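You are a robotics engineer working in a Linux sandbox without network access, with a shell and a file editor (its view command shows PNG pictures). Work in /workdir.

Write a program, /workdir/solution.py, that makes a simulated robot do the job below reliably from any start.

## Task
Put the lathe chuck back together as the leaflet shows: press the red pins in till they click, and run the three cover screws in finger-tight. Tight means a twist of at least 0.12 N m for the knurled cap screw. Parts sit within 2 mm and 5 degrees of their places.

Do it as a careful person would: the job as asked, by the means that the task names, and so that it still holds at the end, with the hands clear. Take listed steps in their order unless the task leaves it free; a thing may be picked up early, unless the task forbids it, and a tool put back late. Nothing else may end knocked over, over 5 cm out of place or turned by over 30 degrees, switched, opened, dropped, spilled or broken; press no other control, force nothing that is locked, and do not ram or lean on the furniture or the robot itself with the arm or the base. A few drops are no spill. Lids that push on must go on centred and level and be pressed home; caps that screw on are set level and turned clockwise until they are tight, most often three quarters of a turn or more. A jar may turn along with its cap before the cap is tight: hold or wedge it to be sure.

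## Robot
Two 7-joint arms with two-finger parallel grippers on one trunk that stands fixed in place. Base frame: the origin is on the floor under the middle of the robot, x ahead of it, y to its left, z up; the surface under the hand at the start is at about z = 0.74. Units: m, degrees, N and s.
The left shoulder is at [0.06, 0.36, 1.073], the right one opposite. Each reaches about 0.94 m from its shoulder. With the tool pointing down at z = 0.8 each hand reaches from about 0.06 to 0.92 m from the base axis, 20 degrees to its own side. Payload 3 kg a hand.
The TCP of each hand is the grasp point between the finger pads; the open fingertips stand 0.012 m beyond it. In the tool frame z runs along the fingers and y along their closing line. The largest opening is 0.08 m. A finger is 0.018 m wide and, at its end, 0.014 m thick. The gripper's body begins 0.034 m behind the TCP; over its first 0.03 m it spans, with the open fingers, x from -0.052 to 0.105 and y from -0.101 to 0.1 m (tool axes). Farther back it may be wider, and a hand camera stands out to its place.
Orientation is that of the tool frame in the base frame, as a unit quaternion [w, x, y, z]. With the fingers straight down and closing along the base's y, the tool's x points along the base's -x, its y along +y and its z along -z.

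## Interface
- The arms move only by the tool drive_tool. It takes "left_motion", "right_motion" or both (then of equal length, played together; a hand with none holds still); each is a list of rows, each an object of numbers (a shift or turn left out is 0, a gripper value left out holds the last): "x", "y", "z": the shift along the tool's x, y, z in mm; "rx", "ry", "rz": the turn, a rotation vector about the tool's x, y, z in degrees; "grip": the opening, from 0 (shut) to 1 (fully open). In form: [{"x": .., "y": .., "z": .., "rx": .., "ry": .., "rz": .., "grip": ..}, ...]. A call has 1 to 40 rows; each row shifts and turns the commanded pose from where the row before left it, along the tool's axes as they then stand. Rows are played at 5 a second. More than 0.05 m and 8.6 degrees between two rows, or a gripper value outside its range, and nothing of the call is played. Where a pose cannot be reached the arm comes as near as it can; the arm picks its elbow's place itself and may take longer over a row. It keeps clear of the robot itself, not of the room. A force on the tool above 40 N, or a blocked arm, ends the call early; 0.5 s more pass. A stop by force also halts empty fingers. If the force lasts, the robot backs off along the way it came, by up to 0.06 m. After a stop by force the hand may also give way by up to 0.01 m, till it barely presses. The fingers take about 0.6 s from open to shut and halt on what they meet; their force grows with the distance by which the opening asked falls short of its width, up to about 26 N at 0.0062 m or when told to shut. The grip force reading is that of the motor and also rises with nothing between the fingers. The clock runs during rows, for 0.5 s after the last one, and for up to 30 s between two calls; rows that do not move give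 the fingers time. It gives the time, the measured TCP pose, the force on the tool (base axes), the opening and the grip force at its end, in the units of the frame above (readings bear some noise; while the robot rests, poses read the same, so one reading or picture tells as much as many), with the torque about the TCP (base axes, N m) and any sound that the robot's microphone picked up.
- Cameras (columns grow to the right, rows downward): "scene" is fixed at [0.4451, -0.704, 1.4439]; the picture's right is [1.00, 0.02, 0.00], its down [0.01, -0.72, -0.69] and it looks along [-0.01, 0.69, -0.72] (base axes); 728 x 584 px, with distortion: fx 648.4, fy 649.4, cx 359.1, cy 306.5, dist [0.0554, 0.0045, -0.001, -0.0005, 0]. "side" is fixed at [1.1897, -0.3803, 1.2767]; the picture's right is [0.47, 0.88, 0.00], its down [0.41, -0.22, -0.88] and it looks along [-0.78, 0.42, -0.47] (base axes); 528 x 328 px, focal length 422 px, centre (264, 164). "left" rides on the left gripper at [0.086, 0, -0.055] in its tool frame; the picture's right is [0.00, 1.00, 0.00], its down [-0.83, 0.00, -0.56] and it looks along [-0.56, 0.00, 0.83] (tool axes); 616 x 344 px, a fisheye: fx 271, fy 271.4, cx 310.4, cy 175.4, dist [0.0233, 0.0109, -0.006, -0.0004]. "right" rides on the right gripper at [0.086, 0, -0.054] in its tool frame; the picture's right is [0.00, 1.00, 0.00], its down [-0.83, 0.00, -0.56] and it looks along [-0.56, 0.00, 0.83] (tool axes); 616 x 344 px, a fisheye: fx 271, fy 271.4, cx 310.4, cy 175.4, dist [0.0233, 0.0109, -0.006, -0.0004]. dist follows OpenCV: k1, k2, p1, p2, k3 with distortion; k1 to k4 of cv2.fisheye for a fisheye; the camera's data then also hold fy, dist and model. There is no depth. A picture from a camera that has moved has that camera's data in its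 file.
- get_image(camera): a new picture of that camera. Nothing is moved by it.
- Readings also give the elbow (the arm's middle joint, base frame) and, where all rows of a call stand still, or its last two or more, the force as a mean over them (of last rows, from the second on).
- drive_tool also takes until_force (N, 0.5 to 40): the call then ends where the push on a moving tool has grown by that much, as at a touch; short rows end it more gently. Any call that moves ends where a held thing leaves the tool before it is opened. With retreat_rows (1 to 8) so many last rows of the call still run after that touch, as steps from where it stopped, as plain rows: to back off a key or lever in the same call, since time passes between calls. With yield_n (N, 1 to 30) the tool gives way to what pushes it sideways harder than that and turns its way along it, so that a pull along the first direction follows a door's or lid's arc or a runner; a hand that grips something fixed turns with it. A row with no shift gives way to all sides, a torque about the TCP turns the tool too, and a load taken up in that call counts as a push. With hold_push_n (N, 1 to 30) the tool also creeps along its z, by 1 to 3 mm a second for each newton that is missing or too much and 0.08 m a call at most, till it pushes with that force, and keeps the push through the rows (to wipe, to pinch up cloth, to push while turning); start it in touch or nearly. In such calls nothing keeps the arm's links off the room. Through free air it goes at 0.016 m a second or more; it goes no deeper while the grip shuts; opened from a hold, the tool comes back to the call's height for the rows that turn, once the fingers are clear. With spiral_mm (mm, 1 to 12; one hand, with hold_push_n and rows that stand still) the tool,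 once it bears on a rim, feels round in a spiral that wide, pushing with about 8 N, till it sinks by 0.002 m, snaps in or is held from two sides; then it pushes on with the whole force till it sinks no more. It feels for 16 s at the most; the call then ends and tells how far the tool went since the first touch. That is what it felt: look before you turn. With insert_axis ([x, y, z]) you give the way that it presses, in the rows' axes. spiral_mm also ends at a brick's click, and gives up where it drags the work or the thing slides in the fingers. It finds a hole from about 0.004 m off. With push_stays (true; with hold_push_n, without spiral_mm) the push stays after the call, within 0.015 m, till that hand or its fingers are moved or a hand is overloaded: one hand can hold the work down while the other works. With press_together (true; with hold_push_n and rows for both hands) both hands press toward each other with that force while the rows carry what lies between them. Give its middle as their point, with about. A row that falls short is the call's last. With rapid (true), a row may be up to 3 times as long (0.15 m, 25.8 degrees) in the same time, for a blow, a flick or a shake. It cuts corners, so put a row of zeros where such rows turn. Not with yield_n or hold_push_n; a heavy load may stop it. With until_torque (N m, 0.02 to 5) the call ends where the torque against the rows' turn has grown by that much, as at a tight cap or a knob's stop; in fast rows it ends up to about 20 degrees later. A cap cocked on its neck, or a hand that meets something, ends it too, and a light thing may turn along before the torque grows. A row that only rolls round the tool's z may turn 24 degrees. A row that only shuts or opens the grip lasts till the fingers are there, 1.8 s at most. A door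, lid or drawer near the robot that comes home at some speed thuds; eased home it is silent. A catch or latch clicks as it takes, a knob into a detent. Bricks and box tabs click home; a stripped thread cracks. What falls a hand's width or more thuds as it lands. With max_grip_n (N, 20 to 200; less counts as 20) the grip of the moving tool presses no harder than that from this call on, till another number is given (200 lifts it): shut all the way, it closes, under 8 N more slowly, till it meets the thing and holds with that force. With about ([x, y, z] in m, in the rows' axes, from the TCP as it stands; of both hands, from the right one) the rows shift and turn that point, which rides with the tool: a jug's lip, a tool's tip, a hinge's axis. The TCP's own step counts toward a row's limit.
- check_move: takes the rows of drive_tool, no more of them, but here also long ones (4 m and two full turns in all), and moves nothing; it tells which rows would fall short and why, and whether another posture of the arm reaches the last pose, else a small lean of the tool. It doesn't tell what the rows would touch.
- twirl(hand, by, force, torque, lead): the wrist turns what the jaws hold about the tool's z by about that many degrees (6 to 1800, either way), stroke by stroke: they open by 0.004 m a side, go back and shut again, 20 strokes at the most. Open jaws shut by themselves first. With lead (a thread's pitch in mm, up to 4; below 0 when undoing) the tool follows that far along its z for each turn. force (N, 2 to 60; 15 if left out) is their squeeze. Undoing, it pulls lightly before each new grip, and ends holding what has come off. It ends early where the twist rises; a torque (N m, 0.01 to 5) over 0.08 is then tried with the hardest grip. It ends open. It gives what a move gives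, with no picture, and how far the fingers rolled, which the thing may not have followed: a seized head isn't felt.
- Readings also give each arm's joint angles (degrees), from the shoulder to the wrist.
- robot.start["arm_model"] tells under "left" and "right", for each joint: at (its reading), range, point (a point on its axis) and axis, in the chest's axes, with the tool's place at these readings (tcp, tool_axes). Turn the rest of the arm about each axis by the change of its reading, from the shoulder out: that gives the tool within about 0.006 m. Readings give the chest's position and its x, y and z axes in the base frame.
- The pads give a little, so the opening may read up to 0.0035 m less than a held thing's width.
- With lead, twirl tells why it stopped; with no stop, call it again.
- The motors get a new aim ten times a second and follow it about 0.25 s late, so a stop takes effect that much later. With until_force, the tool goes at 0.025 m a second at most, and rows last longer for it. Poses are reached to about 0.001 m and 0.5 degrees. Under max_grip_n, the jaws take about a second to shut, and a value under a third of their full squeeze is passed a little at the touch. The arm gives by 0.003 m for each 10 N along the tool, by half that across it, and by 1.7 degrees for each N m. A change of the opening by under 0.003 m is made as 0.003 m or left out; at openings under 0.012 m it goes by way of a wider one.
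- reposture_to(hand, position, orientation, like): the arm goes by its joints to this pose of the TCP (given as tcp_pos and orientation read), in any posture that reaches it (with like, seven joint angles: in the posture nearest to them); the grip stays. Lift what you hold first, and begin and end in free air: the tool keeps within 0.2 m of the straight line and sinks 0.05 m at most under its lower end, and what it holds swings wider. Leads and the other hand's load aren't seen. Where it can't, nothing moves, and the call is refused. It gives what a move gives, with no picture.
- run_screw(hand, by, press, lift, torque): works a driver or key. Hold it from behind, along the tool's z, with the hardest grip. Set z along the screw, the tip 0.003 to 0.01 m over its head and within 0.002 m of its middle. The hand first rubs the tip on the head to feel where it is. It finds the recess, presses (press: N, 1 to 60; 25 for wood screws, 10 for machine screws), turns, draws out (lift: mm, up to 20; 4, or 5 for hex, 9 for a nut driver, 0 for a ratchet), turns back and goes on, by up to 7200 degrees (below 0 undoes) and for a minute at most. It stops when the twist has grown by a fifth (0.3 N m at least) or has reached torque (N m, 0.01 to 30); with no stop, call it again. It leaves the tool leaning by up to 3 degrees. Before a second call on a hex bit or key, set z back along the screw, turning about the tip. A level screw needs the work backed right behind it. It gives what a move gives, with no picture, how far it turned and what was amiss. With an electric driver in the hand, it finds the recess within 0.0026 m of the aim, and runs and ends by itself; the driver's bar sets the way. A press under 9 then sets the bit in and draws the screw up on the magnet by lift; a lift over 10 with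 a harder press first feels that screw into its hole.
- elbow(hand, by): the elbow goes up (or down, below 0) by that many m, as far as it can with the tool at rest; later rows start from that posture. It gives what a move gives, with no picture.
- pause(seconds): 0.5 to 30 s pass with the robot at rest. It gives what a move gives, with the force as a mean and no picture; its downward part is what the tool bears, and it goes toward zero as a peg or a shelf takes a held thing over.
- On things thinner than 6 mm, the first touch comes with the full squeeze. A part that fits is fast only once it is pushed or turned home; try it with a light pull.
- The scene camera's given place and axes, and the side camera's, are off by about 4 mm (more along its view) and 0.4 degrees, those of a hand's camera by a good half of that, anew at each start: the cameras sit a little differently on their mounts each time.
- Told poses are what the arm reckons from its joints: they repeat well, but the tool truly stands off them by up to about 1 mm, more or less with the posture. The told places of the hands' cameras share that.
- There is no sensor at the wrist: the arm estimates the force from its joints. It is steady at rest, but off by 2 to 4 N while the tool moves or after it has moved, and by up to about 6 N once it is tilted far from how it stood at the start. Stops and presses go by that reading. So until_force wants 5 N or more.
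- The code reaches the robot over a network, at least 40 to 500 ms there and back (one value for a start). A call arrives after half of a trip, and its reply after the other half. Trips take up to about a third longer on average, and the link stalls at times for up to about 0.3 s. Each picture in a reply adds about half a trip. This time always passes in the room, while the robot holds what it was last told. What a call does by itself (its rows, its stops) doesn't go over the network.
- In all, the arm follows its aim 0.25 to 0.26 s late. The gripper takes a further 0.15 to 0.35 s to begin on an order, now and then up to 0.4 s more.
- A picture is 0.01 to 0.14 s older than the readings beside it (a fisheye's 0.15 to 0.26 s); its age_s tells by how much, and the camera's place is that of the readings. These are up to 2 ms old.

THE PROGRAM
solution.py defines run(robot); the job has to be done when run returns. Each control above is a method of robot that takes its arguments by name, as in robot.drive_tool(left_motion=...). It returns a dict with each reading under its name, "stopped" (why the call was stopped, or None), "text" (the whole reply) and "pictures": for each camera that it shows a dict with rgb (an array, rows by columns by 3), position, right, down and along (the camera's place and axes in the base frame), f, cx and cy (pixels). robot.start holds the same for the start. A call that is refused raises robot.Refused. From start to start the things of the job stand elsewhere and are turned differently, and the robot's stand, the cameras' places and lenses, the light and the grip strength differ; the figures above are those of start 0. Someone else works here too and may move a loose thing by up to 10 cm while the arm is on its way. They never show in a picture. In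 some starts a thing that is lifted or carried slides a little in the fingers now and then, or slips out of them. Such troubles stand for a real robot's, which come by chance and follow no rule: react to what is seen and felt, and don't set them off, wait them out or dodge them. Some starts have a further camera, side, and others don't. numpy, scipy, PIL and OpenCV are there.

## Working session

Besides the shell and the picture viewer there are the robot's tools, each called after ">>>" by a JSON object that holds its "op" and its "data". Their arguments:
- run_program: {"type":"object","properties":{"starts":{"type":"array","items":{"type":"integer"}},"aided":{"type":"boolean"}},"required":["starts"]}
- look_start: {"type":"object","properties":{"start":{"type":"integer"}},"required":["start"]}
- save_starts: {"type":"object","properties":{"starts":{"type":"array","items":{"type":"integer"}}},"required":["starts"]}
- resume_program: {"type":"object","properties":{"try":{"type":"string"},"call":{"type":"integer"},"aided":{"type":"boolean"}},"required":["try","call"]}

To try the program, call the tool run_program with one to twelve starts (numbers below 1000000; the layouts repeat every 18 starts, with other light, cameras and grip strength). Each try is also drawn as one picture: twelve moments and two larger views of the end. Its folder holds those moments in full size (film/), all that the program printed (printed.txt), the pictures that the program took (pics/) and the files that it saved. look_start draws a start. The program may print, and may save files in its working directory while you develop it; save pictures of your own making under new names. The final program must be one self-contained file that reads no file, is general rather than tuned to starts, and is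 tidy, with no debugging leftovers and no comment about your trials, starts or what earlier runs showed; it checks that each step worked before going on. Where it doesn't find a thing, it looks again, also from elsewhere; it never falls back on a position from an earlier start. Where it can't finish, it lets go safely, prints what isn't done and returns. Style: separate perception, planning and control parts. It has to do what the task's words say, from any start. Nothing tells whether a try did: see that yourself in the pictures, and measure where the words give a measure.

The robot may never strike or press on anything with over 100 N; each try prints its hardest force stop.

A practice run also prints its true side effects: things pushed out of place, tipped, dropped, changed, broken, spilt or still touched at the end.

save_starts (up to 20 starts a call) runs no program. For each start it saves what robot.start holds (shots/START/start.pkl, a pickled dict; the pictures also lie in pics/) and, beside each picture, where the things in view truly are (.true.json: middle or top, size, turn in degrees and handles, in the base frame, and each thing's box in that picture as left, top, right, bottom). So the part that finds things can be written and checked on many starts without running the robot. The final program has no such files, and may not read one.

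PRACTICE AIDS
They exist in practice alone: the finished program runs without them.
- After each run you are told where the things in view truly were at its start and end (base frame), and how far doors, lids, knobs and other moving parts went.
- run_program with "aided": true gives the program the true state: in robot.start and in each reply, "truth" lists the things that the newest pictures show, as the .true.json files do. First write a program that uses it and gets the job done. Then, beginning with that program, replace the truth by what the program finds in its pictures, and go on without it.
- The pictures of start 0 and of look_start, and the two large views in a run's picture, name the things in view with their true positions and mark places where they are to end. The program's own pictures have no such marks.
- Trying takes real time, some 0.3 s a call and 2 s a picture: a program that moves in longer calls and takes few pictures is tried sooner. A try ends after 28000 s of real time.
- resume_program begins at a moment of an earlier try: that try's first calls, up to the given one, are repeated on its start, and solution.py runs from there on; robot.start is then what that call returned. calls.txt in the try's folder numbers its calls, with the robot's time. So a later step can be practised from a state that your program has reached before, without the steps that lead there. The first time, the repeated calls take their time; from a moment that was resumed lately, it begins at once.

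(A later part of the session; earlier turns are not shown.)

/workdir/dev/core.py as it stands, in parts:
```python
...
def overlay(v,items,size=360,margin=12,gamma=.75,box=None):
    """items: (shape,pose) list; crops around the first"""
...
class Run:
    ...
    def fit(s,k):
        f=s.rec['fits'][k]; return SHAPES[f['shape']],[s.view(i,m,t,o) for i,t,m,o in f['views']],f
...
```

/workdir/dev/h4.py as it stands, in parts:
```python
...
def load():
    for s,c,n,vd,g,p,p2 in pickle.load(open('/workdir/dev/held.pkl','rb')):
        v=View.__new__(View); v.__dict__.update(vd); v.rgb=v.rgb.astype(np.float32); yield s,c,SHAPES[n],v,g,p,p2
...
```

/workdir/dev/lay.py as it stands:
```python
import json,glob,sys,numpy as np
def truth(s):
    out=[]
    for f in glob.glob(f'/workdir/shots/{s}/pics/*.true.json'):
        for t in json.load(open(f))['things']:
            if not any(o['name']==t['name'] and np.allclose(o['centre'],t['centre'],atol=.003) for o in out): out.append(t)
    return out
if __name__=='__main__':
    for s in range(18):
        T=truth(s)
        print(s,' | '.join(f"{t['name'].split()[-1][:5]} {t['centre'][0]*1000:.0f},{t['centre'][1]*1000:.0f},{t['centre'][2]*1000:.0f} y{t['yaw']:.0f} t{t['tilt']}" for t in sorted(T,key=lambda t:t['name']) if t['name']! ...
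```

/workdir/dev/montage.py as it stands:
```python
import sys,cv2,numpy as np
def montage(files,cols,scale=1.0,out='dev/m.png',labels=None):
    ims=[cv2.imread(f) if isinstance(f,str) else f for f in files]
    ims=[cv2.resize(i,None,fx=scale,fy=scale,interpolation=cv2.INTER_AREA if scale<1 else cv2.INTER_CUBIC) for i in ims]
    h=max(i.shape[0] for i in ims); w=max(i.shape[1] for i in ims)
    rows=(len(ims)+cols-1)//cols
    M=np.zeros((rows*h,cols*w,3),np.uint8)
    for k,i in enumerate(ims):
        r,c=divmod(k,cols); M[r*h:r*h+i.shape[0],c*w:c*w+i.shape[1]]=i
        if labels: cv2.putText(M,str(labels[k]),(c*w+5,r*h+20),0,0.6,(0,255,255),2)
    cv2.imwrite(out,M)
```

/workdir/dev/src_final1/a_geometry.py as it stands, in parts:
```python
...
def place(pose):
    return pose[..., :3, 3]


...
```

>>> {"op": "run_program", "data": {"starts": [0,2,5,9,13,16]}}

```text
start 0: the program ran to its end; ended at 1480 s after 543 calls; force stops 0; side effects: none; picture: runs/035_start0/film.png
truly, at the start (base frame, m): scroll gear middle [0.609, 0.278, 0.752], turned 50.0 degrees; thrust ring middle [0.364, 0.267, 0.744], turned 50.0 degrees; back cover middle [0.561, 0.497, 0.75], turned -104.0 degrees; pinion middle [0.37, -0.135, 0.761], turned -77.0 degrees; pinion middle [0.384, -0.198, 0.761], turned -77.0 degrees; pinion middle [0.399, -0.262, 0.761], turned -77.0 degrees; retaining pin middle [0.571, -0.294, 0.746], turned -95.0 degrees; knurled cap screw middle [0.669, 0.166, 0.748], turned 59.0 degrees; retaining pin middle [0.684, -0.002, 0.746], turned -132.0 degrees; knurled cap screw middle [0.357, -0.034, 0.748], turned 94.0 degrees; retaining pin middle [0.64, -0.072, 0.746], turned -151.0 degrees; knurled cap screw middle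 [0.487, -0.352, 0.748], turned 40.0 degrees; parts block middle [0.427, -0.188, 0.749], turned -77.0 degrees; leaflet middle [0.845, 0.052, 0.873], turned -80.0 degrees
truly, at the end (base frame, m): scroll gear middle [0.52, 0.1, 0.786], turned -34.0 degrees; thrust ring middle [0.52, 0.1, 0.802], turned -8.0 degrees; back cover middle [0.561, 0.497, 0.75], turned -104.0 degrees; pinion middle [0.569, 0.1, 0.794], turned 90.0 degrees; pinion middle [0.495, 0.143, 0.794], turned -150.0 degrees; pinion middle [0.496, 0.058, 0.794], turned -30.0 degrees; retaining pin middle [0.49, 0.152, 0.81], turned 91.0 degrees; knurled cap screw middle [0.669, 0.166, 0.748], turned 59.0 degrees; retaining pin middle [0.541, 0.134, 0.791], turned 88.0 degrees; knurled cap screw middle [0.357, -0.034, 0.748], turned 94.0 degrees; retaining pin middle [0.58, 0.1, 0.81], turned -180.0 degrees; knurled cap screw middle [0.487, -0.352, 0.748], turned 40.0 degrees; parts block middle [0.427, -0.188, 0.749], turned -77.0 degrees
DROP red pin 10 17
Setback with the red pin: dropped on purpose.
Setback with the red pin: no hand can get at the red pin.
Setback with the red pin: no hand can get at the red pin.
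Setback with the red pin: no hand can get at the red pin.
Setback with the red pin: no hand can get at the red pin.
Setback with the red pin: no hand can get at the red pin.
Setback with the red pin: it is not where it was seen.
Setback with the red pin: no hand can get at the red pin.
Setback with the red pin: no hand can get at the red pin.
Setback with the red pin: no hand can get at the red pin.
Setback with the red pin: it is not where it was seen.
Setback with the red pin: no hand can get at the red pin.
Setback with the red pin: no hand can get at the red pin.
Not done: the red pin at 240 degrees round the chuck.
Not done: the cover at 60 degrees round the chuck.
Not done: the screw at 60 degrees round the chuck.
Not done: the screw at 180 degrees round the chuck.
Not done: the screw at 300 degrees round the chuck.
cpu 508 calls 543 pics 157

start 2: the program ran to its end; ended at 1113 s after 410 calls; force stops 0; side effects: none; picture: runs/035_start2/film.png
truly, at the start (base frame, m): scroll gear middle [0.607, 0.175, 0.752], turned -33.0 degrees; thrust ring middle [0.468, 0.189, 0.744], turned -67.0 degrees; back cover middle [0.508, 0.328, 0.75], turned 92.0 degrees; pinion middle [0.542, -0.162, 0.761], turned -86.0 degrees; pinion middle [0.546, -0.227, 0.761], turned -86.0 degrees; pinion middle [0.551, -0.292, 0.761], turned -86.0 degrees; retaining pin middle [0.378, 0.043, 0.746], turned -8.0 degrees; knurled cap screw middle [0.334, 0.118, 0.748], turned 76.0 degrees; retaining pin middle [0.366, -0.103, 0.746], turned -86.0 degrees; knurled cap screw middle [0.361, -0.012, 0.748], turned -131.0 degrees; retaining pin middle [0.357, -0.298, 0.746], turned -129.0 degrees; knurled cap screw middle [0.421, -0.198, 0.748], turned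 -36.0 degrees; leaflet middle [0.808, 0.155, 0.873], turned -86.0 degrees; parts block middle [0.59, -0.224, 0.749], turned -86.0 degrees
truly, at the end (base frame, m): scroll gear middle [0.52, 0.05, 0.786], turned 144.0 degrees; thrust ring middle [0.52, 0.05, 0.802], turned -100.0 degrees; back cover middle [0.508, 0.328, 0.75], turned 92.0 degrees; pinion middle [0.569, 0.05, 0.794], turned 90.0 degrees; pinion middle [0.496, 0.093, 0.794], turned -150.0 degrees; pinion middle [0.171, -0.041, 0.055], turned 154.0 degrees; retaining pin middle [0.378, 0.043, 0.746], turned -8.0 degrees; knurled cap screw middle [0.334, 0.118, 0.748], turned 76.0 degrees; retaining pin middle [0.366, -0.103, 0.746], turned -86.0 degrees; knurled cap screw middle [0.361, -0.012, 0.748], turned -131.0 degrees; retaining pin middle [0.357, -0.298, 0.746], turned -129.0 degrees; knurled cap screw middle [0.421, -0.198, 0.748], turned -36.0 degrees; parts block middle [0.59, -0.224, 0.749], turned -86.0 degrees
truly, parts that move: spray bottle trigger turns from 0 (shut) to 20 (open) degrees: -0 at the start, -0 to -0 on the way, -0 at the end
Setback with the pinion: the pinion slipped out of the fingers.
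Setback with the pinion: it is not where it was seen.
Setback with the pinion: it is not where it was seen.
Setback with the pinion: it is not where it was seen.
Setback with the pinion: it is not where it was seen.
Setback with the pinion: it is not where it was seen.
Setback with the pinion: it is not where it was seen.
Setback with the pinion: it is not where it was seen.
Setback with the pinion: it is not where it was seen.
Setback with the pinion: it is not where it was seen.
Setback with the pinion: it is not where it was seen.
Not done: the pinion at 240 degrees round the chuck.
Not done: the red pin at 0 degrees round the chuck.
Not done: the red pin at 120 degrees round the chuck.
Not done: the red pin at 240 degrees round the chuck.
Not done: the cover at 60 degrees round the chuck.
Not done: the screw at 60 degrees round the chuck.
Not done: the screw at 180 degrees round the chuck.
Not done: the screw at 300 degrees round the chuck.
cpu 371 calls 410 pics 143

start 5: the program ran to its end; ended at 1730 s after 827 calls; force stops 2, the hardest at 72 N; side effects: none; picture: runs/035_start5/film.png
truly, at the start (base frame, m): scroll gear middle [0.325, 0.02, 0.752], turned -155.0 degrees; thrust ring middle [0.442, 0.186, 0.744], turned -177.0 degrees; back cover middle [0.476, 0.33, 0.75], turned -179.0 degrees; pinion middle [0.427, -0.3, 0.761], turned -85.0 degrees; pinion middle [0.432, -0.365, 0.761], turned -85.0 degrees; pinion middle [0.438, -0.429, 0.761], turned -85.0 degrees; retaining pin middle [0.551, -0.171, 0.746], turned -47.0 degrees; knurled cap screw middle [0.313, -0.33, 0.748], turned -13.0 degrees; retaining pin middle [0.307, -0.119, 0.746], turned -26.0 degrees; knurled cap screw middle [0.589, -0.398, 0.747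], turned 28.0 degrees; retaining pin middle [0.353, -0.13, 0.746], turned 165.0 degrees; knurled cap screw middle [0.675, -0.242, 0.748], turned 79.0 degrees; parts block middle [0.476, -0.361, 0.749], turned -85.0 degrees; leaflet middle [0.707, 0.027, 0.873], turned -82.0 degrees
truly, at the end (base frame, m): scroll gear middle [0.47, -0.05, 0.786], turned 173.0 degrees; thrust ring middle [0.47, -0.05, 0.802], turned -145.0 degrees; back cover middle [0.462, -0.05, 0.817], turned -89.0 degrees; pinion middle [0.445, -0.007, 0.794], turned -150.0 degrees; pinion middle [0.445, -0.092, 0.794], turned -30.0 degrees; pinion middle [0.519, -0.05, 0.794], turned 90.0 degrees; retaining pin middle [0.44, -0.102, 0.811], turned 100.0 degrees; knurled cap screw middle [0.5, 0.002, 0.813], turned 149.0 degrees; retaining pin middle [0.53, -0.05, 0.81], turned -121.0 degrees; knurled cap screw middle [0.5, -0.102, 0.813], turned 58.0 degrees; retaining pin middle [0.44, 0.002, 0.81], turned 168.0 degrees; knurled cap screw middle [0.41, -0.05, 0.813], turned -71.0 degrees; parts block middle [0.476, -0.361, 0.749], turned -85.0 degrees
DROP red pin 9 24
Setback with the red pin: dropped on purpose.
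DROP cover 26 18
Setback with the cover: dropped on purpose.
DROP cover 30 20
Setback with the cover: dropped on purpose.
Setback with the screw: it is not where it was seen.
The chuck is together: the pins are pressed home and the screws are tight.
cpu 224 calls 827 pics 107

start 9: the program ran to its end; ended at 1639 s after 832 calls; force stops 0; side effects: none; picture: runs/035_start9/film.png
truly, at the start (base frame, m): scroll gear middle [0.505, 0.285, 0.752], turned 5.0 degrees; thrust ring middle [0.371, 0.107, 0.744], turned -154.0 degrees; back cover middle [0.513, 0.478, 0.75], turned -128.0 degrees; pinion middle [0.436, -0.087, 0.761], turned -102.0 degrees; pinion middle [0.422, -0.151, 0.761], turned -102.0 degrees; pinion middle [0.409, -0.214, 0.761], turned -102.0 degrees; retaining pin middle [0.639, 0.129, 0.746], turned -59.0 degrees; knurled cap screw middle [0.741, -0.158, 0.748], turned -25.0 degrees; retaining pin middle [0.398, 0.037, 0.746], turned -154.0 degrees; knurled cap screw middle [0.397, -0.032, 0.751], turned 134.0 degrees; retaining pin middle [0.798, -0.153, 0.746], turned 82.0 degrees; knurled cap screw middle [0.476, -0.051, 0.752], turned 0.0 degrees; leaflet middle [0.786, 0.207, 0.873], turned -90.0 degrees; parts block middle [0.465, -0.16, 0.749], turned -102.0 degrees
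truly, at the end (base frame, m): scroll gear middle [0.52, 0.1, 0.786], turned -107.0 degrees; thrust ring middle [0.52, 0.1, 0.802], turned 85.0 degrees; back cover middle [0.524, 0.093, 0.817], turned 30.0 degrees; pinion middle [0.495, 0.143, 0.794], turned -150.0 degrees; pinion middle [0.495, 0.058, 0.794], turned -30.0 degrees; pinion middle [0.569, 0.1, 0.794], turned 90.0 degrees; retaining pin middle [0.49, 0.152, 0.81], turned 113.0 degrees; knurled cap screw middle [0.55, 0.152, 0.813], turned -51.0 degrees; retaining pin middle [0.49, 0.048, 0.81], turned -89.0 degrees; knurled cap screw middle [0.55, 0.048, 0.813], turned 160.0 degrees; retaining pin middle [0.58, 0.1, 0.81], turned -98.0 degrees; knurled cap screw middle [0.46, 0.1, 0.813], turned 13.0 degrees; parts block middle [0.465, -0.16, 0.749], turned -102.0 degrees
DROP red pin 5 9
Setback with the red pin: dropped on purpose.
DROP cover 14 20
Setback with the cover: dropped on purpose.
DROP cover 33 25
Setback with the cover: dropped on purpose.
The chuck is together: the pins are pressed home and the screws are tight.
cpu 239 calls 832 pics 99

start 13: the program ran to its end; ended at 2303 s after 974 calls; force stops 0; side effects: none; picture: runs/035_start13/film.png
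truly, at the start (base frame, m): scroll gear middle [0.664, 0.167, 0.752], turned -47.0 degrees; thrust ring middle [0.408, -0.016, 0.744], turned 104.0 degrees; back cover middle [0.573, 0.445, 0.75], turned -163.0 degrees; pinion middle [0.441, -0.168, 0.761], turned -71.0 degrees; pinion middle [0.462, -0.229, 0.761], turned -71.0 degrees; pinion middle [0.483, -0.291, 0.761], turned -71.0 degrees; retaining pin middle [0.525, 0.144, 0.746], turned 118.0 degrees; knurled cap screw middle [0.424, 0.064, 0.748], turned 119.0 degrees; retaining pin middle [0.525, -0.384, 0.746], turned -4.0 degrees; knurled cap screw middle [0.713, -0.019, 0.748], turned -80.0 degrees; retaining pin middle [0.503, -0.054, 0.746], turned -100.0 degrees; knurled cap screw middle [0.764, -0.232, 0.748], turned -37.0 degrees; parts block middle [0.503, -0.215, 0.749], turned -71.0 degrees; leaflet middle [0.874, 0.053, 0.873], turned -88.0 degrees
truly, at the end (base frame, m): scroll gear middle [0.57, 0.05, 0.786], turned -165.0 degrees; thrust ring middle [0.57, 0.05, 0.802], turned 74.0 degrees; back cover middle [0.562, 0.05, 0.817], turned -89.0 degrees; pinion middle [0.619, 0.05, 0.794], turned 90.0 degrees; pinion middle [0.545, 0.093, 0.794], turned -150.0 degrees; pinion middle [0.545, 0.008, 0.794], turned -29.0 degrees; retaining pin middle [0.63, 0.05, 0.81], turned -144.0 degrees; knurled cap screw middle [0.56, 0.092, 0.822], turned -33.0 degrees; retaining pin middle [0.54, -0.002, 0.81], turned 118.0 degrees; knurled cap screw middle [0.6, 0.102, 0.813], turned -43.0 degrees; retaining pin middle [0.54, 0.102, 0.81], turned 146.0 degrees; knurled cap screw middle [0.51, 0.05, 0.813], turned -78.0 degrees; parts block middle [0.503, -0.215, 0.749], turned -71.0 degrees
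DROP cover 10 17
Setback with the cover: dropped on purpose.
DROP cover 32 8
Setback with the cover: dropped on purpose.
DROP screw 28 20
Setback with the screw: dropped on purpose.
Setback with the screw: it is not where it was seen.
Setback with the screw: it is not where it was seen.
Setback with the screw: it is not where it was seen.
Setback with the screw: it is not where it was seen.
Setback with the screw: it is not where it was seen.
Setback with the screw: it is not where it was seen.
Setback with the screw: it is not where it was seen.
Setback with the screw: it is not where it was seen.
Setback with the screw: it is nowhere to be seen.
Setback with the screw: it is nowhere to be seen.
Setback with the screw: it is not where it was seen.
Setback with the screw: it is nowhere to be seen.
Setback with the screw: it is nowhere to be seen.
Not done: the screw at 300 degrees round the chuck.
cpu 399 calls 974 pics 203

start 16: the program ran to its end; ended at 2442 s after 949 calls; force stops 0; side effects: none; picture: runs/035_start16/film.png
truly, at the start (base frame, m): scroll gear middle [0.374, 0.214, 0.752], turned 164.0 degrees; thrust ring middle [0.44, 0.075, 0.744], turned 129.0 degrees; back cover middle [0.539, 0.408, 0.75], turned 23.0 degrees; pinion middle [0.503, -0.294, 0.761], turned -88.0 degrees; pinion middle [0.505, -0.359, 0.761], turned -88.0 degrees; pinion middle [0.507, -0.424, 0.761], turned -88.0 degrees; retaining pin middle [0.599, -0.062, 0.756], turned -70.0 degrees; knurled cap screw middle [0.75, -0.371, 0.748], turned -104.0 degrees; retaining pin middle [0.513, -0.468, 0.751], turned -129.0 degrees; knurled cap screw middle [0.647, -0.179, 0.748], turned 47.0 degrees; retaining pin middle [0.361, -0.279, 0.746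], turned -71.0 degrees; knurled cap screw middle [0.341, -0.344, 0.748], turned 5.0 degrees; parts block middle [0.549, -0.358, 0.749], turned -88.0 degrees; leaflet middle [0.821, -0.074, 0.873], turned -94.0 degrees
truly, at the end (base frame, m): scroll gear middle [0.52, -0.05, 0.786], turned 178.0 degrees; thrust ring middle [0.52, -0.05, 0.802], turned 99.0 degrees; back cover middle [0.658, -0.062, 0.75], turned 155.0 degrees; pinion middle [0.495, -0.007, 0.794], turned -150.0 degrees; pinion middle [0.495, -0.092, 0.794], turned -30.0 degrees; pinion middle [0.569, -0.05, 0.794], turned 90.0 degrees; retaining pin middle [0.488, -0.07, 0.794], turned -169.0 degrees; knurled cap screw middle [0.75, -0.371, 0.748], turned -104.0 degrees; retaining pin middle [0.58, -0.05, 0.81], turned 34.0 degrees; knurled cap screw middle [0.647, -0.179, 0.748], turned 47.0 degrees; retaining pin middle [0.49, 0.002, 0.81], turned 132.0 degrees; knurled cap screw middle [0.341, -0.344, 0.748], turned 5.0 degrees; parts block middle [0.549, -0.357, 0.749], turned -89.0 degrees
DROP red pin 15 10
Setback with the red pin: dropped on purpose.
Setback with the red pin: it is nowhere to be seen.
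Setback with the red pin: it is nowhere to be seen.
Setback with the red pin: it is nowhere to be seen.
Setback with the red pin: it is nowhere to be seen.
Setback with the red pin: it is not where it was seen.
Setback with the red pin: the fingers closed to 0.0 mm, which is not its width.
Setback with the red pin: the red pin slipped out of the fingers.
Setback with the red pin: it is not where it was seen.
Setback with the cover: it has been moved.
DROP cover 15 17
Setback with the cover: dropped on purpose.
DROP cover 66 13
Setback with the cover: dropped on purpose.
Setback with the cover: it is not where it was seen.
Setback with the cover: it is not where it was seen.
Setback with the cover: it is nowhere to be seen.
Setback with the cover: it is nowhere to be seen.
Setback with the cover: it is nowhere to be seen.
Setback with the cover: it is nowhere to be seen.
Setback with the cover: it is nowhere to be seen.
Setback with the cover: it is nowhere to be seen.
Not done: the cover at 60 degrees round the chuck.
Not done: the screw at 60 degrees round the chuck.
Not done: the screw at 180 degrees round the chuck.
Not done: the screw at 300 degrees round the chuck.
cpu 728 calls 949 pics 270
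```

```bash
cd /workdir; n=$(grep -n "slipped" runs/035_start2/log.txt | head -1 | cut -d: -f1); sed -n "$((n-12)),$((n+1))p" runs/035_start2/log.txt | cut -c1-260; echo; echo ALL NATURAL SLIPS; for f in runs/*/log.txt; do grep -B3 "SETBACK .* slipped" $f | grep -v FIT | grep -v "^--" | awk -v f=${f#runs/} '/SETBACK/ {print f, $4,$5, "|", pp, "|", p} {pp=p; p=$1" "$3" "$4" "$5" "$6" "$7" "$8; }' | sed 's/.log.txt//' ; done | cut -c1-170 | tail -40
```

```text
 247.6  #122 r J [ 555.5 -290.6  823.4] F [-0.2  0.2  0.3] w 79.4 [  9  19  -1 137   0  24  38]  
 247.6 FIT67 block pics [121, 123] at [ 587.95 -223.87  740.19] axis [-0.  0.  1.] score 0.49 moved [-0.4   0.16 -0.    0.    0.    0.03]
 247.6 FIT68 pinion pics [121, 123] at [ 527.22 -292.99  759.72] axis [1.   0.06 0.01] score 0.26  
 247.6 FIT69 pinion pics [121, 123] at [ 527.21 -293.05  759.82] axis [1.   0.06 0.  ] score 0.26  
 253.6  #124 r g [ 555.5 -290.6  823.5] F [-0.1  0.3  0.2] w 30.0 j7 37  
 255.4  #125 r J [ 533.4 -292.3  814.1] F [0.1 0.7 1.4] w 30.0 [  6  18   2 141  -2  21   6]  
 255.4 FIT70 pinion pics [126] at [ 526.96 -293.23  760.49] axis [1.   0.06 0.  ] score 0.26 moved [-0.51  0.16 -0.27 -0.01  0.11  0.  ]
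 258.2  #127 r m8 [ 533.1 -293.2  780.4] F [-0.5 -0.7  0.8] w 30.0 j7 5 _force=10 
 260.3  #128 r m7 [ 533.5 -293.   768.9] F [-0.4 -0.3  2. ] w 30.0 j7 6 _force=8 
 261.6  #129 r g [ 533.4 -293.   768.9] F [-0.3 -0.7  2. ] w 16.8 j7 6  
 263.4  #130 r m5 [ 532.8 -292.8  814.5] F [-0.9 -0.3 -0.4] w 16.8 j7 5  
 265.3  #131 r J [469.8 -70.3 848.9] F [-0.1  0.4  0.5] w 0.0 [ 20  16  14 137  -9  29 -14]  stopped (right hand): the held thing left the tool; the commanded pose is now the measured one
 265.3 SETBACK the pinion slipped out of the fingers
 267.7  #132 r J [ 399.8 -470.3 1049.6] F [ 0.8  0.8 -0.1] w 0.0 [ -7 -34 -11 154  -7  59 -12]  heard: thud

ALL NATURAL SLIPS
020_start6 pinion slipped | 225.1 r g [ 597.9 -219.7 769.7] | 226.7 r m4 [ 598.7 -219.4 814.7]
020_start6 red pin | 431.7 r m5 [457. 47. 798.6] F | 434.3 r J [ 530. -163.8 796.3]
020_start6 red pin | 680.5 r m5 [765.6 -71.9 798.9] F | 687.2 r J [ 547.9 -240. 798.6]
021_start13 screw slipped | 967.0 r m4 [713.6 -19.6 799.7] F | 970.2 r J [683. -95.6 813.2] F
021_start14 screw slipped | 1193.3 r m4 [760.8 -37.8 800.6] F | 1195.6 r m5 [760.4 -37.6 878.2] F
021_start15 screw slipped | 1328.3 r J [ 399.3 -470.3 1050.2] | 1330.4 l J [ 616.9 -162.6 891.8]
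021_start16 red pin | 912.7 r g [ 512.9 -476.1 759.6] | 913.6 r m4 [ 512.7 -475.8 781.8]
021_start2 red pin | 372.1 r m3 [ 445.9 -234.5 949.1] | 376.0 r J [ 506.6 -158.1 915.2]
021_start3 pinion slipped | 242.7 r g [ 432.8 -219.7 769.2] | 244.0 r m5 [ 431.6 -220. 814.5]
021_start6 thrust ring | 195.4 l g [486.9 232.1 754.4] F | 197.1 l m4 [487.2 231.9 797.9] F
021_start6 screw slipped | 1551.7 r g [ 520.3 -247.5 752.7] | 1553.5 r m5 [ 520. -248.7 798.4]
022_start1801 move of |  | 104.6 l m5 [670.3 182.1 799.4] F
022_start1801 thrust ring | 104.6 a move of the left hand | 110.2 l J [605.1 297.9 798.3] F
022_start1805 move of |  | 621.4 l m5 [476. 321.3 809.2] F
022_start1805 cover slipped | 621.4 a move of the left hand | 623.0 l J [514.8 247.4 806.2] F
022_start1805 screw slipped | 908.1 r m4 [ 307.2 -329.2 801.2] | 910.7 r J [ 441.6 -321.2 798.7]
022_start1807 move of |  | 116.3 l J [348.7 104.4 850.3] F
022_start1807 thrust ring | 116.3 a move of the left hand | 118.5 l J [528. 232.5 798.6] F
022_start1812 pinion slipped | 179.7 r g [ 585.9 -193.5 769.3] | 181.1 r m5 [ 585.9 -193.1 812.9]
022_start1812 pinion slipped | 376.4 r m4 [ 525.1 -241. 803.2] | 380.7 r J [742.3 92.6 852. ]
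022_start1812 red pin | 867.9 r m4 [ 825.6 -145. 798.1] | 871.3 r J [ 768. -164. 797.2]
022_start1816 screw slipped | 1081.9 r m4 [ 633.6 -196.2 798.2] | 1085.1 r J [ 617.3 -206.8 816.7]
029_start3602 cover slipped | 66.7 l J [521. 49.7 901.9] F | 68.2 l m3 [520.2 50.9 851.7] F
030_start3604 red pin | 512.3 r m4 [ 500.8 -413. 798.1] | 515.0 r J [ 529.5 -323.8 819.7]
031_start3601 screw slipped | 668.8 l m4 [566.6 298.9 798.4] F | 671.0 l J [593.5 289.2 820. ]
031_start3601 screw slipped | 728.1 l m5 [554.7 208. 803.8] F | 730.8 l J [554. 209.1 804.7] F
031_start3601 screw slipped | 805.9 l m5 [577.8 285.9 799.4] F | 810.2 l J [568.8 297. 801.5] F
031_start3601 screw slipped | 877.2 l g [534.3 302.9 757. ] | 878.4 l m4 [535.2 302.3 802. ]
031_start3605 red pin | 593.4 l J [ 399.6 470.3 1049.8] | 595.1 r J [471.5 84. 902.6] F
031_start3605 red pin | 694.0 l g [482.8 195.7 753.9] F | 695.5 l m5 [481.9 196.1 799.5] F
031_start3605 robot refused | 695.5 l m5 [481.9 196.1 799.5] F | 695.5 the red pin slipped out of
031_start3605 red pin | 783.7 REFUSED reposture_to {'hand': 'left', 'position': [0.47, | 785.4 l m4 [462.2 194.6 897.8] F
031_start3609 red pin | 333.7 l m3 [634.2 130.8 849.3] F | 336.3 l J [624. 208.3 891.3] F
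034_start3 thrust ring | 155.2 l m3 [302.9 58.1 823.7] F | 156.6 l J [376.2 44.8 841.3] F
034_start3 thrust ring | 229.2 l g [369.6 47.7 765.3] F | 230.7 l m5 [368.8 47.2 810.3] F
035_start16 red pin | 1287.8 l g [ 489.6 -101.8 826.9] | 1289.0 l m4 [ 489.3 -102.2 867.6]
035_start2 pinion slipped | 263.4 r m5 [ 532.8 -292.8 814.5] | 265.3 r J [469.8 -70.3 848.9] F
```

```bash
cd /workdir && awk '/NOTE drop red pin/ {p=1} p' runs/035_start16/log.txt | grep -E "NOTE|SETBACK|heard|FIT[0-9]+ (red pin|cover) pics \[[0-9]+, [0-9]+\].*score 0.[2-9][0-9]? +$" | cut -c1-150 | head -70
```

```text
 391.7 NOTE drop red pin 15.49 10.42
 393.0 SETBACK dropped on purpose
 407.8 FIT205 red pin pics [197, 199] at [486.84 -70.5  792.  ] axis [ 0.47 -0.88  0.03] score 0.39  
 407.8 FIT206 red pin pics [197, 199] at [486.91 -71.08 791.7 ] axis [ 0.5  -0.86  0.09] score 0.39  
 407.8 FIT207 red pin pics [197, 199] at [486.93 -71.07 791.75] axis [ 0.5  -0.86  0.09] score 0.4  
 407.8 FIT208 red pin pics [197, 199] at [486.94 -71.07 791.82] axis [ 0.51 -0.86  0.1 ] score 0.39  
 407.8 FIT209 red pin pics [197, 199] at [486.94 -71.07 791.8 ] axis [ 0.5  -0.86  0.1 ] score 0.4  
 407.8 FIT210 red pin pics [197, 199] at [486.92 -71.07 791.73] axis [ 0.5  -0.86  0.09] score 0.4  
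 407.8 FIT211 red pin pics [197, 199] at [486.93 -71.06 791.77] axis [ 0.5  -0.86  0.09] score 0.4  
 407.8 FIT212 red pin pics [197, 199] at [486.93 -71.06 791.75] axis [ 0.5  -0.86  0.1 ] score 0.4  
 461.9 FIT218 red pin pics [211, 214] at [ 361.54 -278.91  747.33] axis [ 0.32 -0.95 -0.01] score 0.5  
 461.9 FIT219 red pin pics [211, 214] at [ 361.56 -278.93  747.28] axis [ 0.32 -0.95 -0.01] score 0.5  
 481.3 FIT221 red pin pics [217, 219] at [ 360.57 -279.3   746.51] axis [ 0.33 -0.94 -0.01] score 0.44  
 481.3 FIT222 red pin pics [217, 219] at [ 360.31 -279.47  746.57] axis [ 0.28 -0.96  0.03] score 0.44  
 522.3 FIT224 red pin pics [236, 238] at [531.56 242.33 747.63] axis [-0.84 -0.54  0.03] score 0.45  
 522.3 FIT225 red pin pics [236, 238] at [531.47 242.26 747.62] axis [-0.85 -0.53  0.05] score 0.46  
 537.4 SETBACK the robot refused a move: it found no way there; nothing moved
 537.4 SETBACK the robot refused a move: it found no way there; nothing moved
 540.1 SETBACK the robot refused a move: it found no way there; nothing moved
 540.1 SETBACK the robot refused a move: it found no way there; nothing moved
 542.5 SETBACK the robot refused a move: it found no way there; nothing moved
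 591.4 NOTE height 5.54
 597.2  #280 r m40 [489.9   1.8 833.6] F [-0.3 -1.2  4.1] w 0.0 j7 17 _force=34 heard: snap | STOP25
 603.8 NOTE height 0.19
 613.5 FIT280 red pin pics [289, 291] at [ 517.83 -470.22  746.19] axis [ 0.8   0.5  -0.34] score 0.29  
 613.5 FIT281 red pin pics [289, 291] at [ 513.58 -468.05  752.77] axis [0.19 0.78 0.59] score 0.45  
 651.7 FIT284 red pin pics [307, 309] at [ 470.43 -209.3   747.38] axis [ 0.5  -0.87 -0.  ] score 0.52  
 651.7 FIT285 red pin pics [307, 309] at [ 470.43 -209.3   747.37] axis [ 0.5  -0.87 -0.  ] score 0.52  
 710.5 NOTE height 5.77
 716.5  #344 l m40 [ 490.8 -101.6  833.4] F [-0.3 -1.4  3.2] w 0.0 j7 56 _force=34 heard: snap | STOP26
 724.1 NOTE height 0.16
 791.7 SETBACK it is nowhere to be seen
 872.0 SETBACK it is nowhere to be seen
 950.1 SETBACK it is nowhere to be seen
1029.4 SETBACK it is nowhere to be seen
1053.7 FIT423 red pin pics [467, 469] at [406.55   1.11 743.33] axis [-0.83 -0.37 -0.42] score 0.46  
1053.7 FIT424 red pin pics [467, 469] at [406.83   1.24 742.91] axis [-0.8  -0.37 -0.48] score 0.46  
1053.7 FIT425 red pin pics [467, 469] at [407.58   0.97 744.13] axis [-0.84 -0.33 -0.44] score 0.46  
1053.7 FIT426 red pin pics [467, 469] at [408.7    5.97 743.12] axis [-0.61  0.51 -0.6 ] score 0.47  
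1053.7 FIT427 red pin pics [467, 469] at [407.51   1.09 744.29] axis [-0.84 -0.36 -0.4 ] score 0.46  
1053.7 FIT428 red pin pics [467, 469] at [407.82   1.18 743.92] axis [-0.81 -0.37 -0.46] score 0.47  
1053.7 FIT429 red pin pics [467, 469] at [482.21 -62.45 791.57] axis [-0.54  0.78 -0.31] score 0.33  
1053.7 FIT430 red pin pics [467, 469] at [482.26 -62.64 791.62] axis [-0.55  0.76 -0.34] score 0.34  
1082.8 SETBACK it is not where it was seen
1145.7 FIT440 red pin pics [500, 502] at [488.24 -98.2  816.97] axis [-0.43  0.9   0.02] score 0.42  
1145.7 FIT441 red pin pics [500, 502] at [488.21 -97.96 816.74] axis [-0.42  0.91  0.02] score 0.42  
1162.3 SETBACK the fingers closed to 0.0 mm, which is not its width
1256.7 FIT452 red pin pics [540, 542] at [493.94 -98.04 816.32] axis [ 0.62  0.78 -0.06] score 0.41  
1256.7 FIT453 red pin pics [540, 542] at [493.94 -98.02 816.3 ] axis [ 0.62  0.78 -0.07] score 0.4  
1267.9 FIT454 red pin pics [545, 547] at [ 484.28 -102.16  814.55] axis [-1.   -0.03 -0.01] score 0.34  
1267.9 FIT455 red pin pics [545, 547] at [ 484.11 -102.16  814.3 ] axis [-1.   -0.03 -0.02] score 0.35  
1289.0 SETBACK the red pin slipped out of the fingers
1300.4 FIT505 red pin pics [558, 560] at [407.28   1.57 743.11] axis [-0.8  -0.4  -0.44] score 0.47  
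1300.4 FIT506 red pin pics [558, 560] at [407.48   1.63 742.95] axis [-0.78 -0.39 -0.5 ] score 0.48  
1300.4 FIT507 red pin pics [558, 560] at [407.54   1.61 743.12] axis [-0.79 -0.38 -0.48] score 0.47  
1300.4 FIT508 red pin pics [558, 560] at [407.8    1.79 743.06] axis [-0.76 -0.41 -0.51] score 0.48  
1300.4 FIT509 red pin pics [558, 560] at [407.66   1.89 743.09] axis [-0.77 -0.44 -0.46] score 0.46  
1300.4 FIT510 red pin pics [558, 560] at [407.93   2.15 742.94] axis [-0.72 -0.45 -0.52] score 0.48  
1300.4 FIT511 red pin pics [558, 560] at [481.97 -63.04 790.89] axis [-0.54  0.79 -0.29] score 0.37  
1300.4 FIT512 red pin pics [558, 560] at [482.01 -62.99 790.95] axis [-0.54  0.79 -0.29] score 0.37  
1331.8 SETBACK it is not where it was seen
1344.7 FIT564 red pin pics [572, 574] at [408.54   1.35 743.36] axis [-0.78 -0.41 -0.47] score 0.46  
1344.7 FIT565 red pin pics [572, 574] at [408.46   0.97 743.48] axis [-0.8  -0.35 -0.48] score 0.46  
1344.7 FIT566 red pin pics [572, 574] at [410.56   1.55 745.06] axis [-0.77 -0.44 -0.46] score 0.47  
1344.7 FIT567 red pin pics [572, 574] at [410.63   1.19 745.2 ] axis [-0.79 -0.38 -0.49] score 0.46  
1344.7 FIT568 red pin pics [572, 574] at [410.75   1.57 745.23] axis [-0.77 -0.44 -0.47] score 0.47  
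1344.7 FIT569 red pin pics [572, 574] at [410.77   1.13 745.37] axis [-0.79 -0.37 -0.49] score 0.47  
1344.7 FIT570 red pin pics [572, 574] at [482.24 -62.59 791.15] axis [-0.52  0.79 -0.32] score 0.36  
1344.7 FIT571 red pin pics [572, 574] at [487.88 -71.31 793.77] axis [ 0.55 -0.79  0.28] score 0.34  
1372.3 FIT573 red pin pics [577, 579] at [487.34 -96.26 816.74] axis [-0.44  0.89  0.06] score 0.43  
```

```bash
cd /workdir && awk '/NOTE drop screw/ {p=1} p' runs/035_start13/log.txt | grep -E "NOTE drop|SETBACK|FIT[0-9]+ screw pics \[[0-9]+, [0-9]+\].*score 0.[0-9]+ +$" | cut -c1-120 | head -14; echo; awk '/NOTE drop cover 6/ {p=1} p' runs/035_start16/log.txt | grep -E "NOTE drop|SETBACK|FIT[0-9]+ cover" | cut -c1-140 | head -24
```

```text
 953.4 NOTE drop screw 28.24 19.89
 954.9 SETBACK dropped on purpose
 969.5 FIT441 screw pics [439, 441] at [586.5   84.26 823.42] axis [-0.77  0.54 -0.33] score 0.39  
 969.5 FIT442 screw pics [439, 441] at [586.5   84.25 823.45] axis [-0.77  0.54 -0.34] score 0.39  
 969.5 FIT443 screw pics [439, 441] at [586.51  84.26 823.42] axis [-0.77  0.54 -0.33] score 0.39  
 969.5 FIT444 screw pics [439, 441] at [586.51  84.25 823.44] axis [-0.77  0.54 -0.35] score 0.39  
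 969.5 FIT445 screw pics [439, 441] at [609.04 113.24 758.33] axis [ 0.89 -0.45 -0.02] score 0.26  
 969.5 FIT446 screw pics [439, 441] at [605.38 119.13 766.38] axis [-0.05  0.53  0.85] score 0.27  
 969.5 FIT447 screw pics [439, 441] at [537.55  -5.62 817.61] axis [0.14 0.98 0.16] score 0.25  
 969.5 FIT448 screw pics [439, 441] at [538.57  -5.46 820.33] axis [0.27 0.88 0.4 ] score 0.25  
1021.5 FIT452 screw pics [453, 456] at [713.26 -17.99 749.11] axis [ 0.17 -0.98  0.02] score 0.43  
1021.5 FIT453 screw pics [453, 456] at [713.26 -17.99 749.13] axis [ 0.17 -0.98  0.02] score 0.43  
1072.3 FIT456 screw pics [472, 474] at [ 641.45 -139.81  749.02] axis [-1.   -0.04 -0.02] score 0.42  
1072.3 FIT457 screw pics [472, 474] at [ 641.38 -139.74  749.23] axis [-1.   -0.02 -0.01] score 0.41  

1713.0 NOTE drop cover 65.75 13.06
1714.4 SETBACK dropped on purpose
1728.7 FIT647 cover pics [725, 727] at [520.75 -51.1  815.88] axis [-0.08  0.2   0.98] score 0.16  
1728.7 FIT648 cover pics [725, 727] at [520.76 -50.72 815.21] axis [-0.07  0.2   0.98] score 0.16  
1728.7 FIT649 cover pics [725, 727] at [520.41 -48.91 809.11] axis [-0.   -0.01  1.  ] score 0.12 moved [ 0.05 -0.59  0.97 -0.46  0.15  0.  
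1763.7 FIT652 cover pics [729, 731, 734, 736] at [663.14 -54.8  742.73] axis [-0.    0.01  1.  ] score 0.21  
1786.9 FIT655 cover pics [729, 731, 734, 736, 738, 740, 743, 745] at [663.27 -55.2  744.06] axis [-0.03  0.05  1.  ] score 0.22  
1803.2 FIT656 cover pics [747, 749] at [663.32 -56.3  745.36] axis [-0.09  0.1   0.99] score 0.19  
1803.2 FIT657 cover pics [747, 749] at [662.29 -56.48 743.43] axis [-0.01  0.    1.  ] score 0.15  
1803.2 FIT658 cover pics [747, 749] at [663.18 -55.06 750.38] axis [ 0. -0.  1.] score 0.22  
1803.2 SETBACK it is not where it was seen
1823.1 FIT659 cover pics [752, 754] at [521.01 -51.33 816.17] axis [-0.08  0.2   0.98] score 0.16  
1823.1 FIT660 cover pics [752, 754] at [520.87 -50.68 815.11] axis [-0.07  0.2   0.98] score 0.17  
1823.1 FIT661 cover pics [752, 754] at [520.33 -49.01 808.64] axis [-0. -0.  1.] score 0.12 moved [ 0.14 -0.49  0.51 -0.03  0.09  0.07]
1861.5 FIT664 cover pics [756, 758, 761, 763] at [662.85 -54.19 742.52] axis [-0.02  0.01  1.  ] score 0.2  
1884.0 FIT667 cover pics [756, 758, 761, 763, 765, 767, 770, 772] at [663.53 -54.7  743.39] axis [-0.03  0.03  1.  ] score 0.22  
1901.3 FIT668 cover pics [774, 776] at [662.9  -56.39 745.74] axis [-0.09  0.1   0.99] score 0.18  
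1901.3 FIT669 cover pics [774, 776] at [662.31 -56.35 743.56] axis [-0.02 -0.01  1.  ] score 0.15  
1901.3 FIT670 cover pics [774, 776] at [662.99 -54.89 750.52] axis [-0.    0.01  1.  ] score 0.22  
1901.3 SETBACK it is not where it was seen
1927.4 FIT673 cover pics [779, 781, 784, 786] at [663.11 -54.42 742.31] axis [-0.01  0.01  1.  ] score 0.2  
1950.1 FIT676 cover pics [779, 781, 784, 786, 788, 790, 793, 795] at [662.75 -54.39 742.64] axis [0.02 0.02 1.  ] score 0.21  
1978.4 FIT679 cover pics [779, 781, 784, 786, 788, 790, 793, 795, 797, 799, 802, 804] at [662.7  -54.21 742.44] axis [0. 0. 1.] score 0.2  
1978.4 SETBACK it is nowhere to be seen
```

```bash
cd /workdir && cat > dev/t1.py <<'EOF'
exec(open('/workdir/dev/core.py').read())
ims=[]
for d,ks in (('035_start13',(441,)),('035_start16',(658,))):
    r=Run(d)
    for k in ks:
        sh,vs,f=r.fit(k); ims+=[overlay(v,[(sh,f['pose'])],margin=40,size=400) for v in vs]
montage(ims,4)
EOF
python dev/t1.py;  awk '/NOTE drop screw/ {p=1} p' runs/035_start13/log.txt | grep -E "SETBACK|FIT[0-9]+ screw pics \[[0-9]+, [0-9]+\] at \[5[4-9].*score 0.[0-9]+ +$" | awk '{print $1,$2,$3,$5,$6,$8,$9,$10,$NF}' | tail -32
```

```text
954.9 SETBACK dropped purpose     purpose
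969.5 FIT441 screw [439, 441] [586.5 84.26 823.42] 0.39
969.5 FIT442 screw [439, 441] [586.5 84.25 823.45] 0.39
969.5 FIT443 screw [439, 441] [586.51 84.26 823.42] 0.39
969.5 FIT444 screw [439, 441] [586.51 84.25 823.44] 0.39
1293.1 SETBACK it not where was seen  seen
1330.5 SETBACK it not where was seen  seen
1645.3 SETBACK it not where was seen  seen
1683.6 SETBACK it not where was seen  seen
1749.4 SETBACK it not where was seen  seen
1838.5 SETBACK it not where was seen  seen
1852.2 FIT688 screw [819, 821] [560.71 92.27 823.22] 0.4
1852.2 FIT689 screw [819, 821] [560.72 92.3 823.07] 0.4
1882.3 SETBACK it not where was seen  seen
1945.7 SETBACK it not where was seen  seen
2015.5 SETBACK it nowhere to seen   seen
2094.0 SETBACK it nowhere to seen   seen
2113.8 FIT761 screw [909, 911] [560.35 92. 823.72] 0.41
2113.8 FIT762 screw [909, 911] [560.34 92. 823.76] 0.41
2144.4 SETBACK it not where was seen  seen
2212.9 SETBACK it nowhere to seen   seen
2290.1 SETBACK it nowhere to seen   seen
```

View /workdir/dev/m.png

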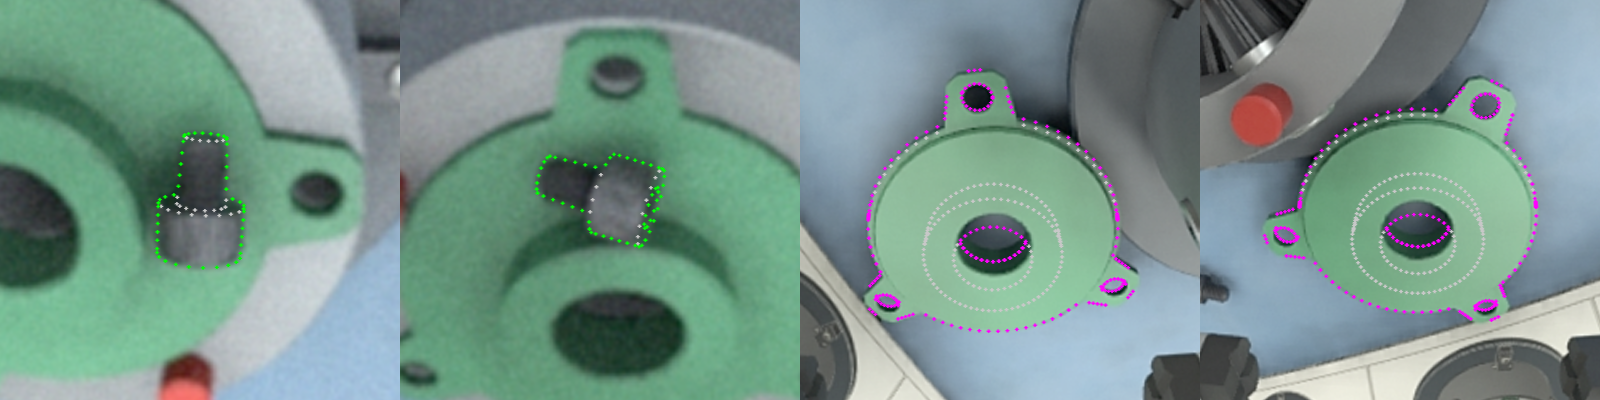

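```bash
cd /workdir && awk '/NOTE drop screw/ {p=1} p' runs/035_start13/log.txt | awk '{t=substr($0,1,6)+0} t>2110 && t<2146' | grep -E "SETBACK|FIT[0-9]+ screw pics .*score 0.[0-9]+ +$" | cut -c1-110; cat > dev/t2.py <<'EOF'
exec(open('/workdir/dev/core.py').read())
# every recorded search of the chuck for a rod: the final candidates
import re
for d in sorted(glob.glob('/workdir/runs/0*/rec.pkl')):
    rec=pickle.load(open(d,'rb')); F=rec['fits']
    for k,f in enumerate(F):
        if f['fn']=='fit_shape' and f['shape'] in('red pin','screw','pinion') and len(f['views'])==2 and np.allclose(f['spread'],1.5) and k>8:
            c=[g for g in F[k-8:k] if g['fn']=='best_fit' and g['views'][0][0]==f['views'][0][0]][1::2]
            seen=[]
            for g in sorted(c,key=lambda g:-g['score']):
                if all(np.linalg.norm(place(g['pose'])-p)>8 for p,_ in seen): seen.append((place(g['pose']),g['score']))
            print(d.split('/')[-2],k,f['shape'],'seat',place(f['pose']).round(),round(f['score'],2),'|',*['%s %.2f'%(p.round(),s) for p,s in seen[:3]])
EOF
python dev/t2.py
```

```text
2113.8 FIT761 screw pics [909, 911] at [560.35  92.   823.72] axis [-0.47 -0.84 -0.29] score 0.41  
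2113.8 FIT762 screw pics [909, 911] at [560.34  92.   823.76] axis [-0.47 -0.84 -0.29] score 0.41  
2113.8 FIT763 screw pics [909, 911] at [488.39 107.13 747.21] axis [-0.97  0.25 -0.08] score 0.36  
2113.8 FIT764 screw pics [909, 911] at [489.23 106.9  745.  ] axis [-0.85  0.23 -0.48] score 0.43  
2113.8 FIT765 screw pics [909, 911] at [487.64 107.37 746.49] axis [-0.97  0.25 -0.07] score 0.36  
2113.8 FIT766 screw pics [909, 911] at [488.64 107.1  744.38] axis [-0.85  0.23 -0.48] score 0.43  
2113.8 FIT767 screw pics [909, 911] at [497.72 104.41 756.54] axis [-0.95  0.27 -0.17] score 0.36  
2113.8 FIT768 screw pics [909, 911] at [496.99 104.46 753.33] axis [-0.85  0.23 -0.48] score 0.42  
2144.4 FIT770 screw pics [914, 917] at [497.37 109.39 758.99] axis [ 0.77 -0.62  0.16] score 0.14  
2144.4 FIT771 screw pics [914, 917] at [497.38 109.46 758.97] axis [ 0.77 -0.62  0.16] score 0.14  
2144.4 SETBACK it is not where it was seen
021_start10 2441 red pin seat [489. -52. 816.] 0.5 |
021_start12 2273 pinion seat [576.  27. 794.] 0.06 |
021_start12 4441 pinion seat [577.  26. 793.] 0.07 |
021_start12 6609 pinion seat [577.  26. 793.] 0.07 |
021_start12 8848 pinion seat [706. 100. 793.] 0.07 |
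021_start12 11016 pinion seat [705. 100. 794.] 0.07 |
021_start12 13184 pinion seat [705. 100. 793.] 0.07 |
021_start12 15352 pinion seat [706. 100. 793.] 0.08 |
021_start12 17518 pinion seat [705. 100. 793.] 0.07 |
021_start12 19686 pinion seat [706. 100. 794.] 0.07 |
021_start12 21852 pinion seat [705. 100. 794.] 0.07 |
021_start16 2330 red pin seat [490.   2. 816.] 0.04 |
021_start16 4497 red pin seat [491.   2. 816.] 0.04 |
021_start16 6750 red pin seat [ 491. -102.  816.] 0.05 |
021_start16 8930 red pin seat [ 491. -102.  816.] 0.04 |
021_start16 11097 red pin seat [ 491. -102.  815.] 0.04 |
021_start16 13263 red pin seat [ 491. -102.  816.] 0.04 |
021_start16 15505 red pin seat [580. -50. 816.] 0.03 |
021_start16 17671 red pin seat [581. -50. 816.] 0.03 |
021_start16 19838 red pin seat [581. -50. 816.] 0.04 |
021_start16 22005 red pin seat [580. -50. 816.] 0.03 |
021_start16 24178 red pin seat [581. -50. 816.] 0.03 |
021_start16 26345 red pin seat [581. -50. 816.] 0.03 |
021_start16 28521 red pin seat [581. -50. 816.] 0.03 |
021_start16 30687 red pin seat [581. -50. 816.] 0.03 |
021_start17 2297 pinion seat [428. -73. 796.] 0.07 |
021_start17 4465 pinion seat [426. -75. 795.] 0.07 |
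021_start17 6633 pinion seat [428. -74. 796.] 0.06 |
021_start17 8808 pinion seat [427. -74. 796.] 0.07 |
021_start5 2311 pinion seat [ 427. -124.  795.] 0.08 |
021_start5 4479 pinion seat [ 426. -124.  795.] 0.09 |
021_start5 6648 pinion seat [ 426. -124.  795.] 0.08 |
021_start5 8816 pinion seat [ 426. -124.  795.] 0.09 |
021_start5 10984 pinion seat [ 426. -124.  794.] 0.09 |
031_start3601 353 screw seat [601. 152. 824.] 0.14 | [469.  40. 746.] 0.35
031_start3601 438 screw seat [601. 152. 825.] 0.15 | [469.  38. 746.] 0.36
035_start0 264 red pin seat [580. 101. 815.] 0.03 | [535. 134. 787.] 0.43
035_start0 453 red pin seat [490.  49. 815.] 0.04 | [447. 202. 743.] 0.43
035_start0 538 red pin seat [490.  49. 815.] 0.04 | [442. 199. 743.] 0.45
035_start13 449 screw seat [600. 101. 825.] 0.16 | [587.  84. 823.] 0.39 [605. 119. 766.] 0.27 [539.  -5. 820.] 0.25
035_start13 696 screw seat [600.  -2. 824.] 0.13 | [498. 103. 755.] 0.41 [490. 106. 746.] 0.41 [561.  92. 823.] 0.40
035_start13 769 screw seat [600.  -3. 824.] 0.14 | [489. 107. 744.] 0.43 [497. 104. 753.] 0.42 [560.  92. 824.] 0.41
035_start16 213 red pin seat [490.   2. 816.] 0.04 | [487. -71. 792.] 0.40
035_start16 431 red pin seat [580. -49. 816.] 0.03 | [408.   1. 744.] 0.47 [482. -63. 792.] 0.34
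035_start16 513 red pin seat [581. -49. 816.] 0.03 | [408.   2. 743.] 0.48 [482. -63. 791.] 0.37
035_start16 572 red pin seat [580. -49. 816.] 0.03 | [411.   1. 745.] 0.47 [488. -71. 794.] 0.34
035_start2 160 pinion seat [477. -23. 795.] 0.08 | [499.  80. 783.] 0.28 [539.  73. 793.] 0.27 [490.  56. 795.] 0.26
035_start2 272 pinion seat [477. -23. 795.] 0.08 | [539.  73. 793.] 0.27 [498.  91. 795.] 0.24 [507. 140. 756.] 0.24
035_start5 256 red pin seat [437.   1. 814.] 0.25 | [437.  -5. 821.] 0.56
035_start9 216 red pin seat [490. 155. 815.] 0.26 | [494. 156. 821.] 0.52
```

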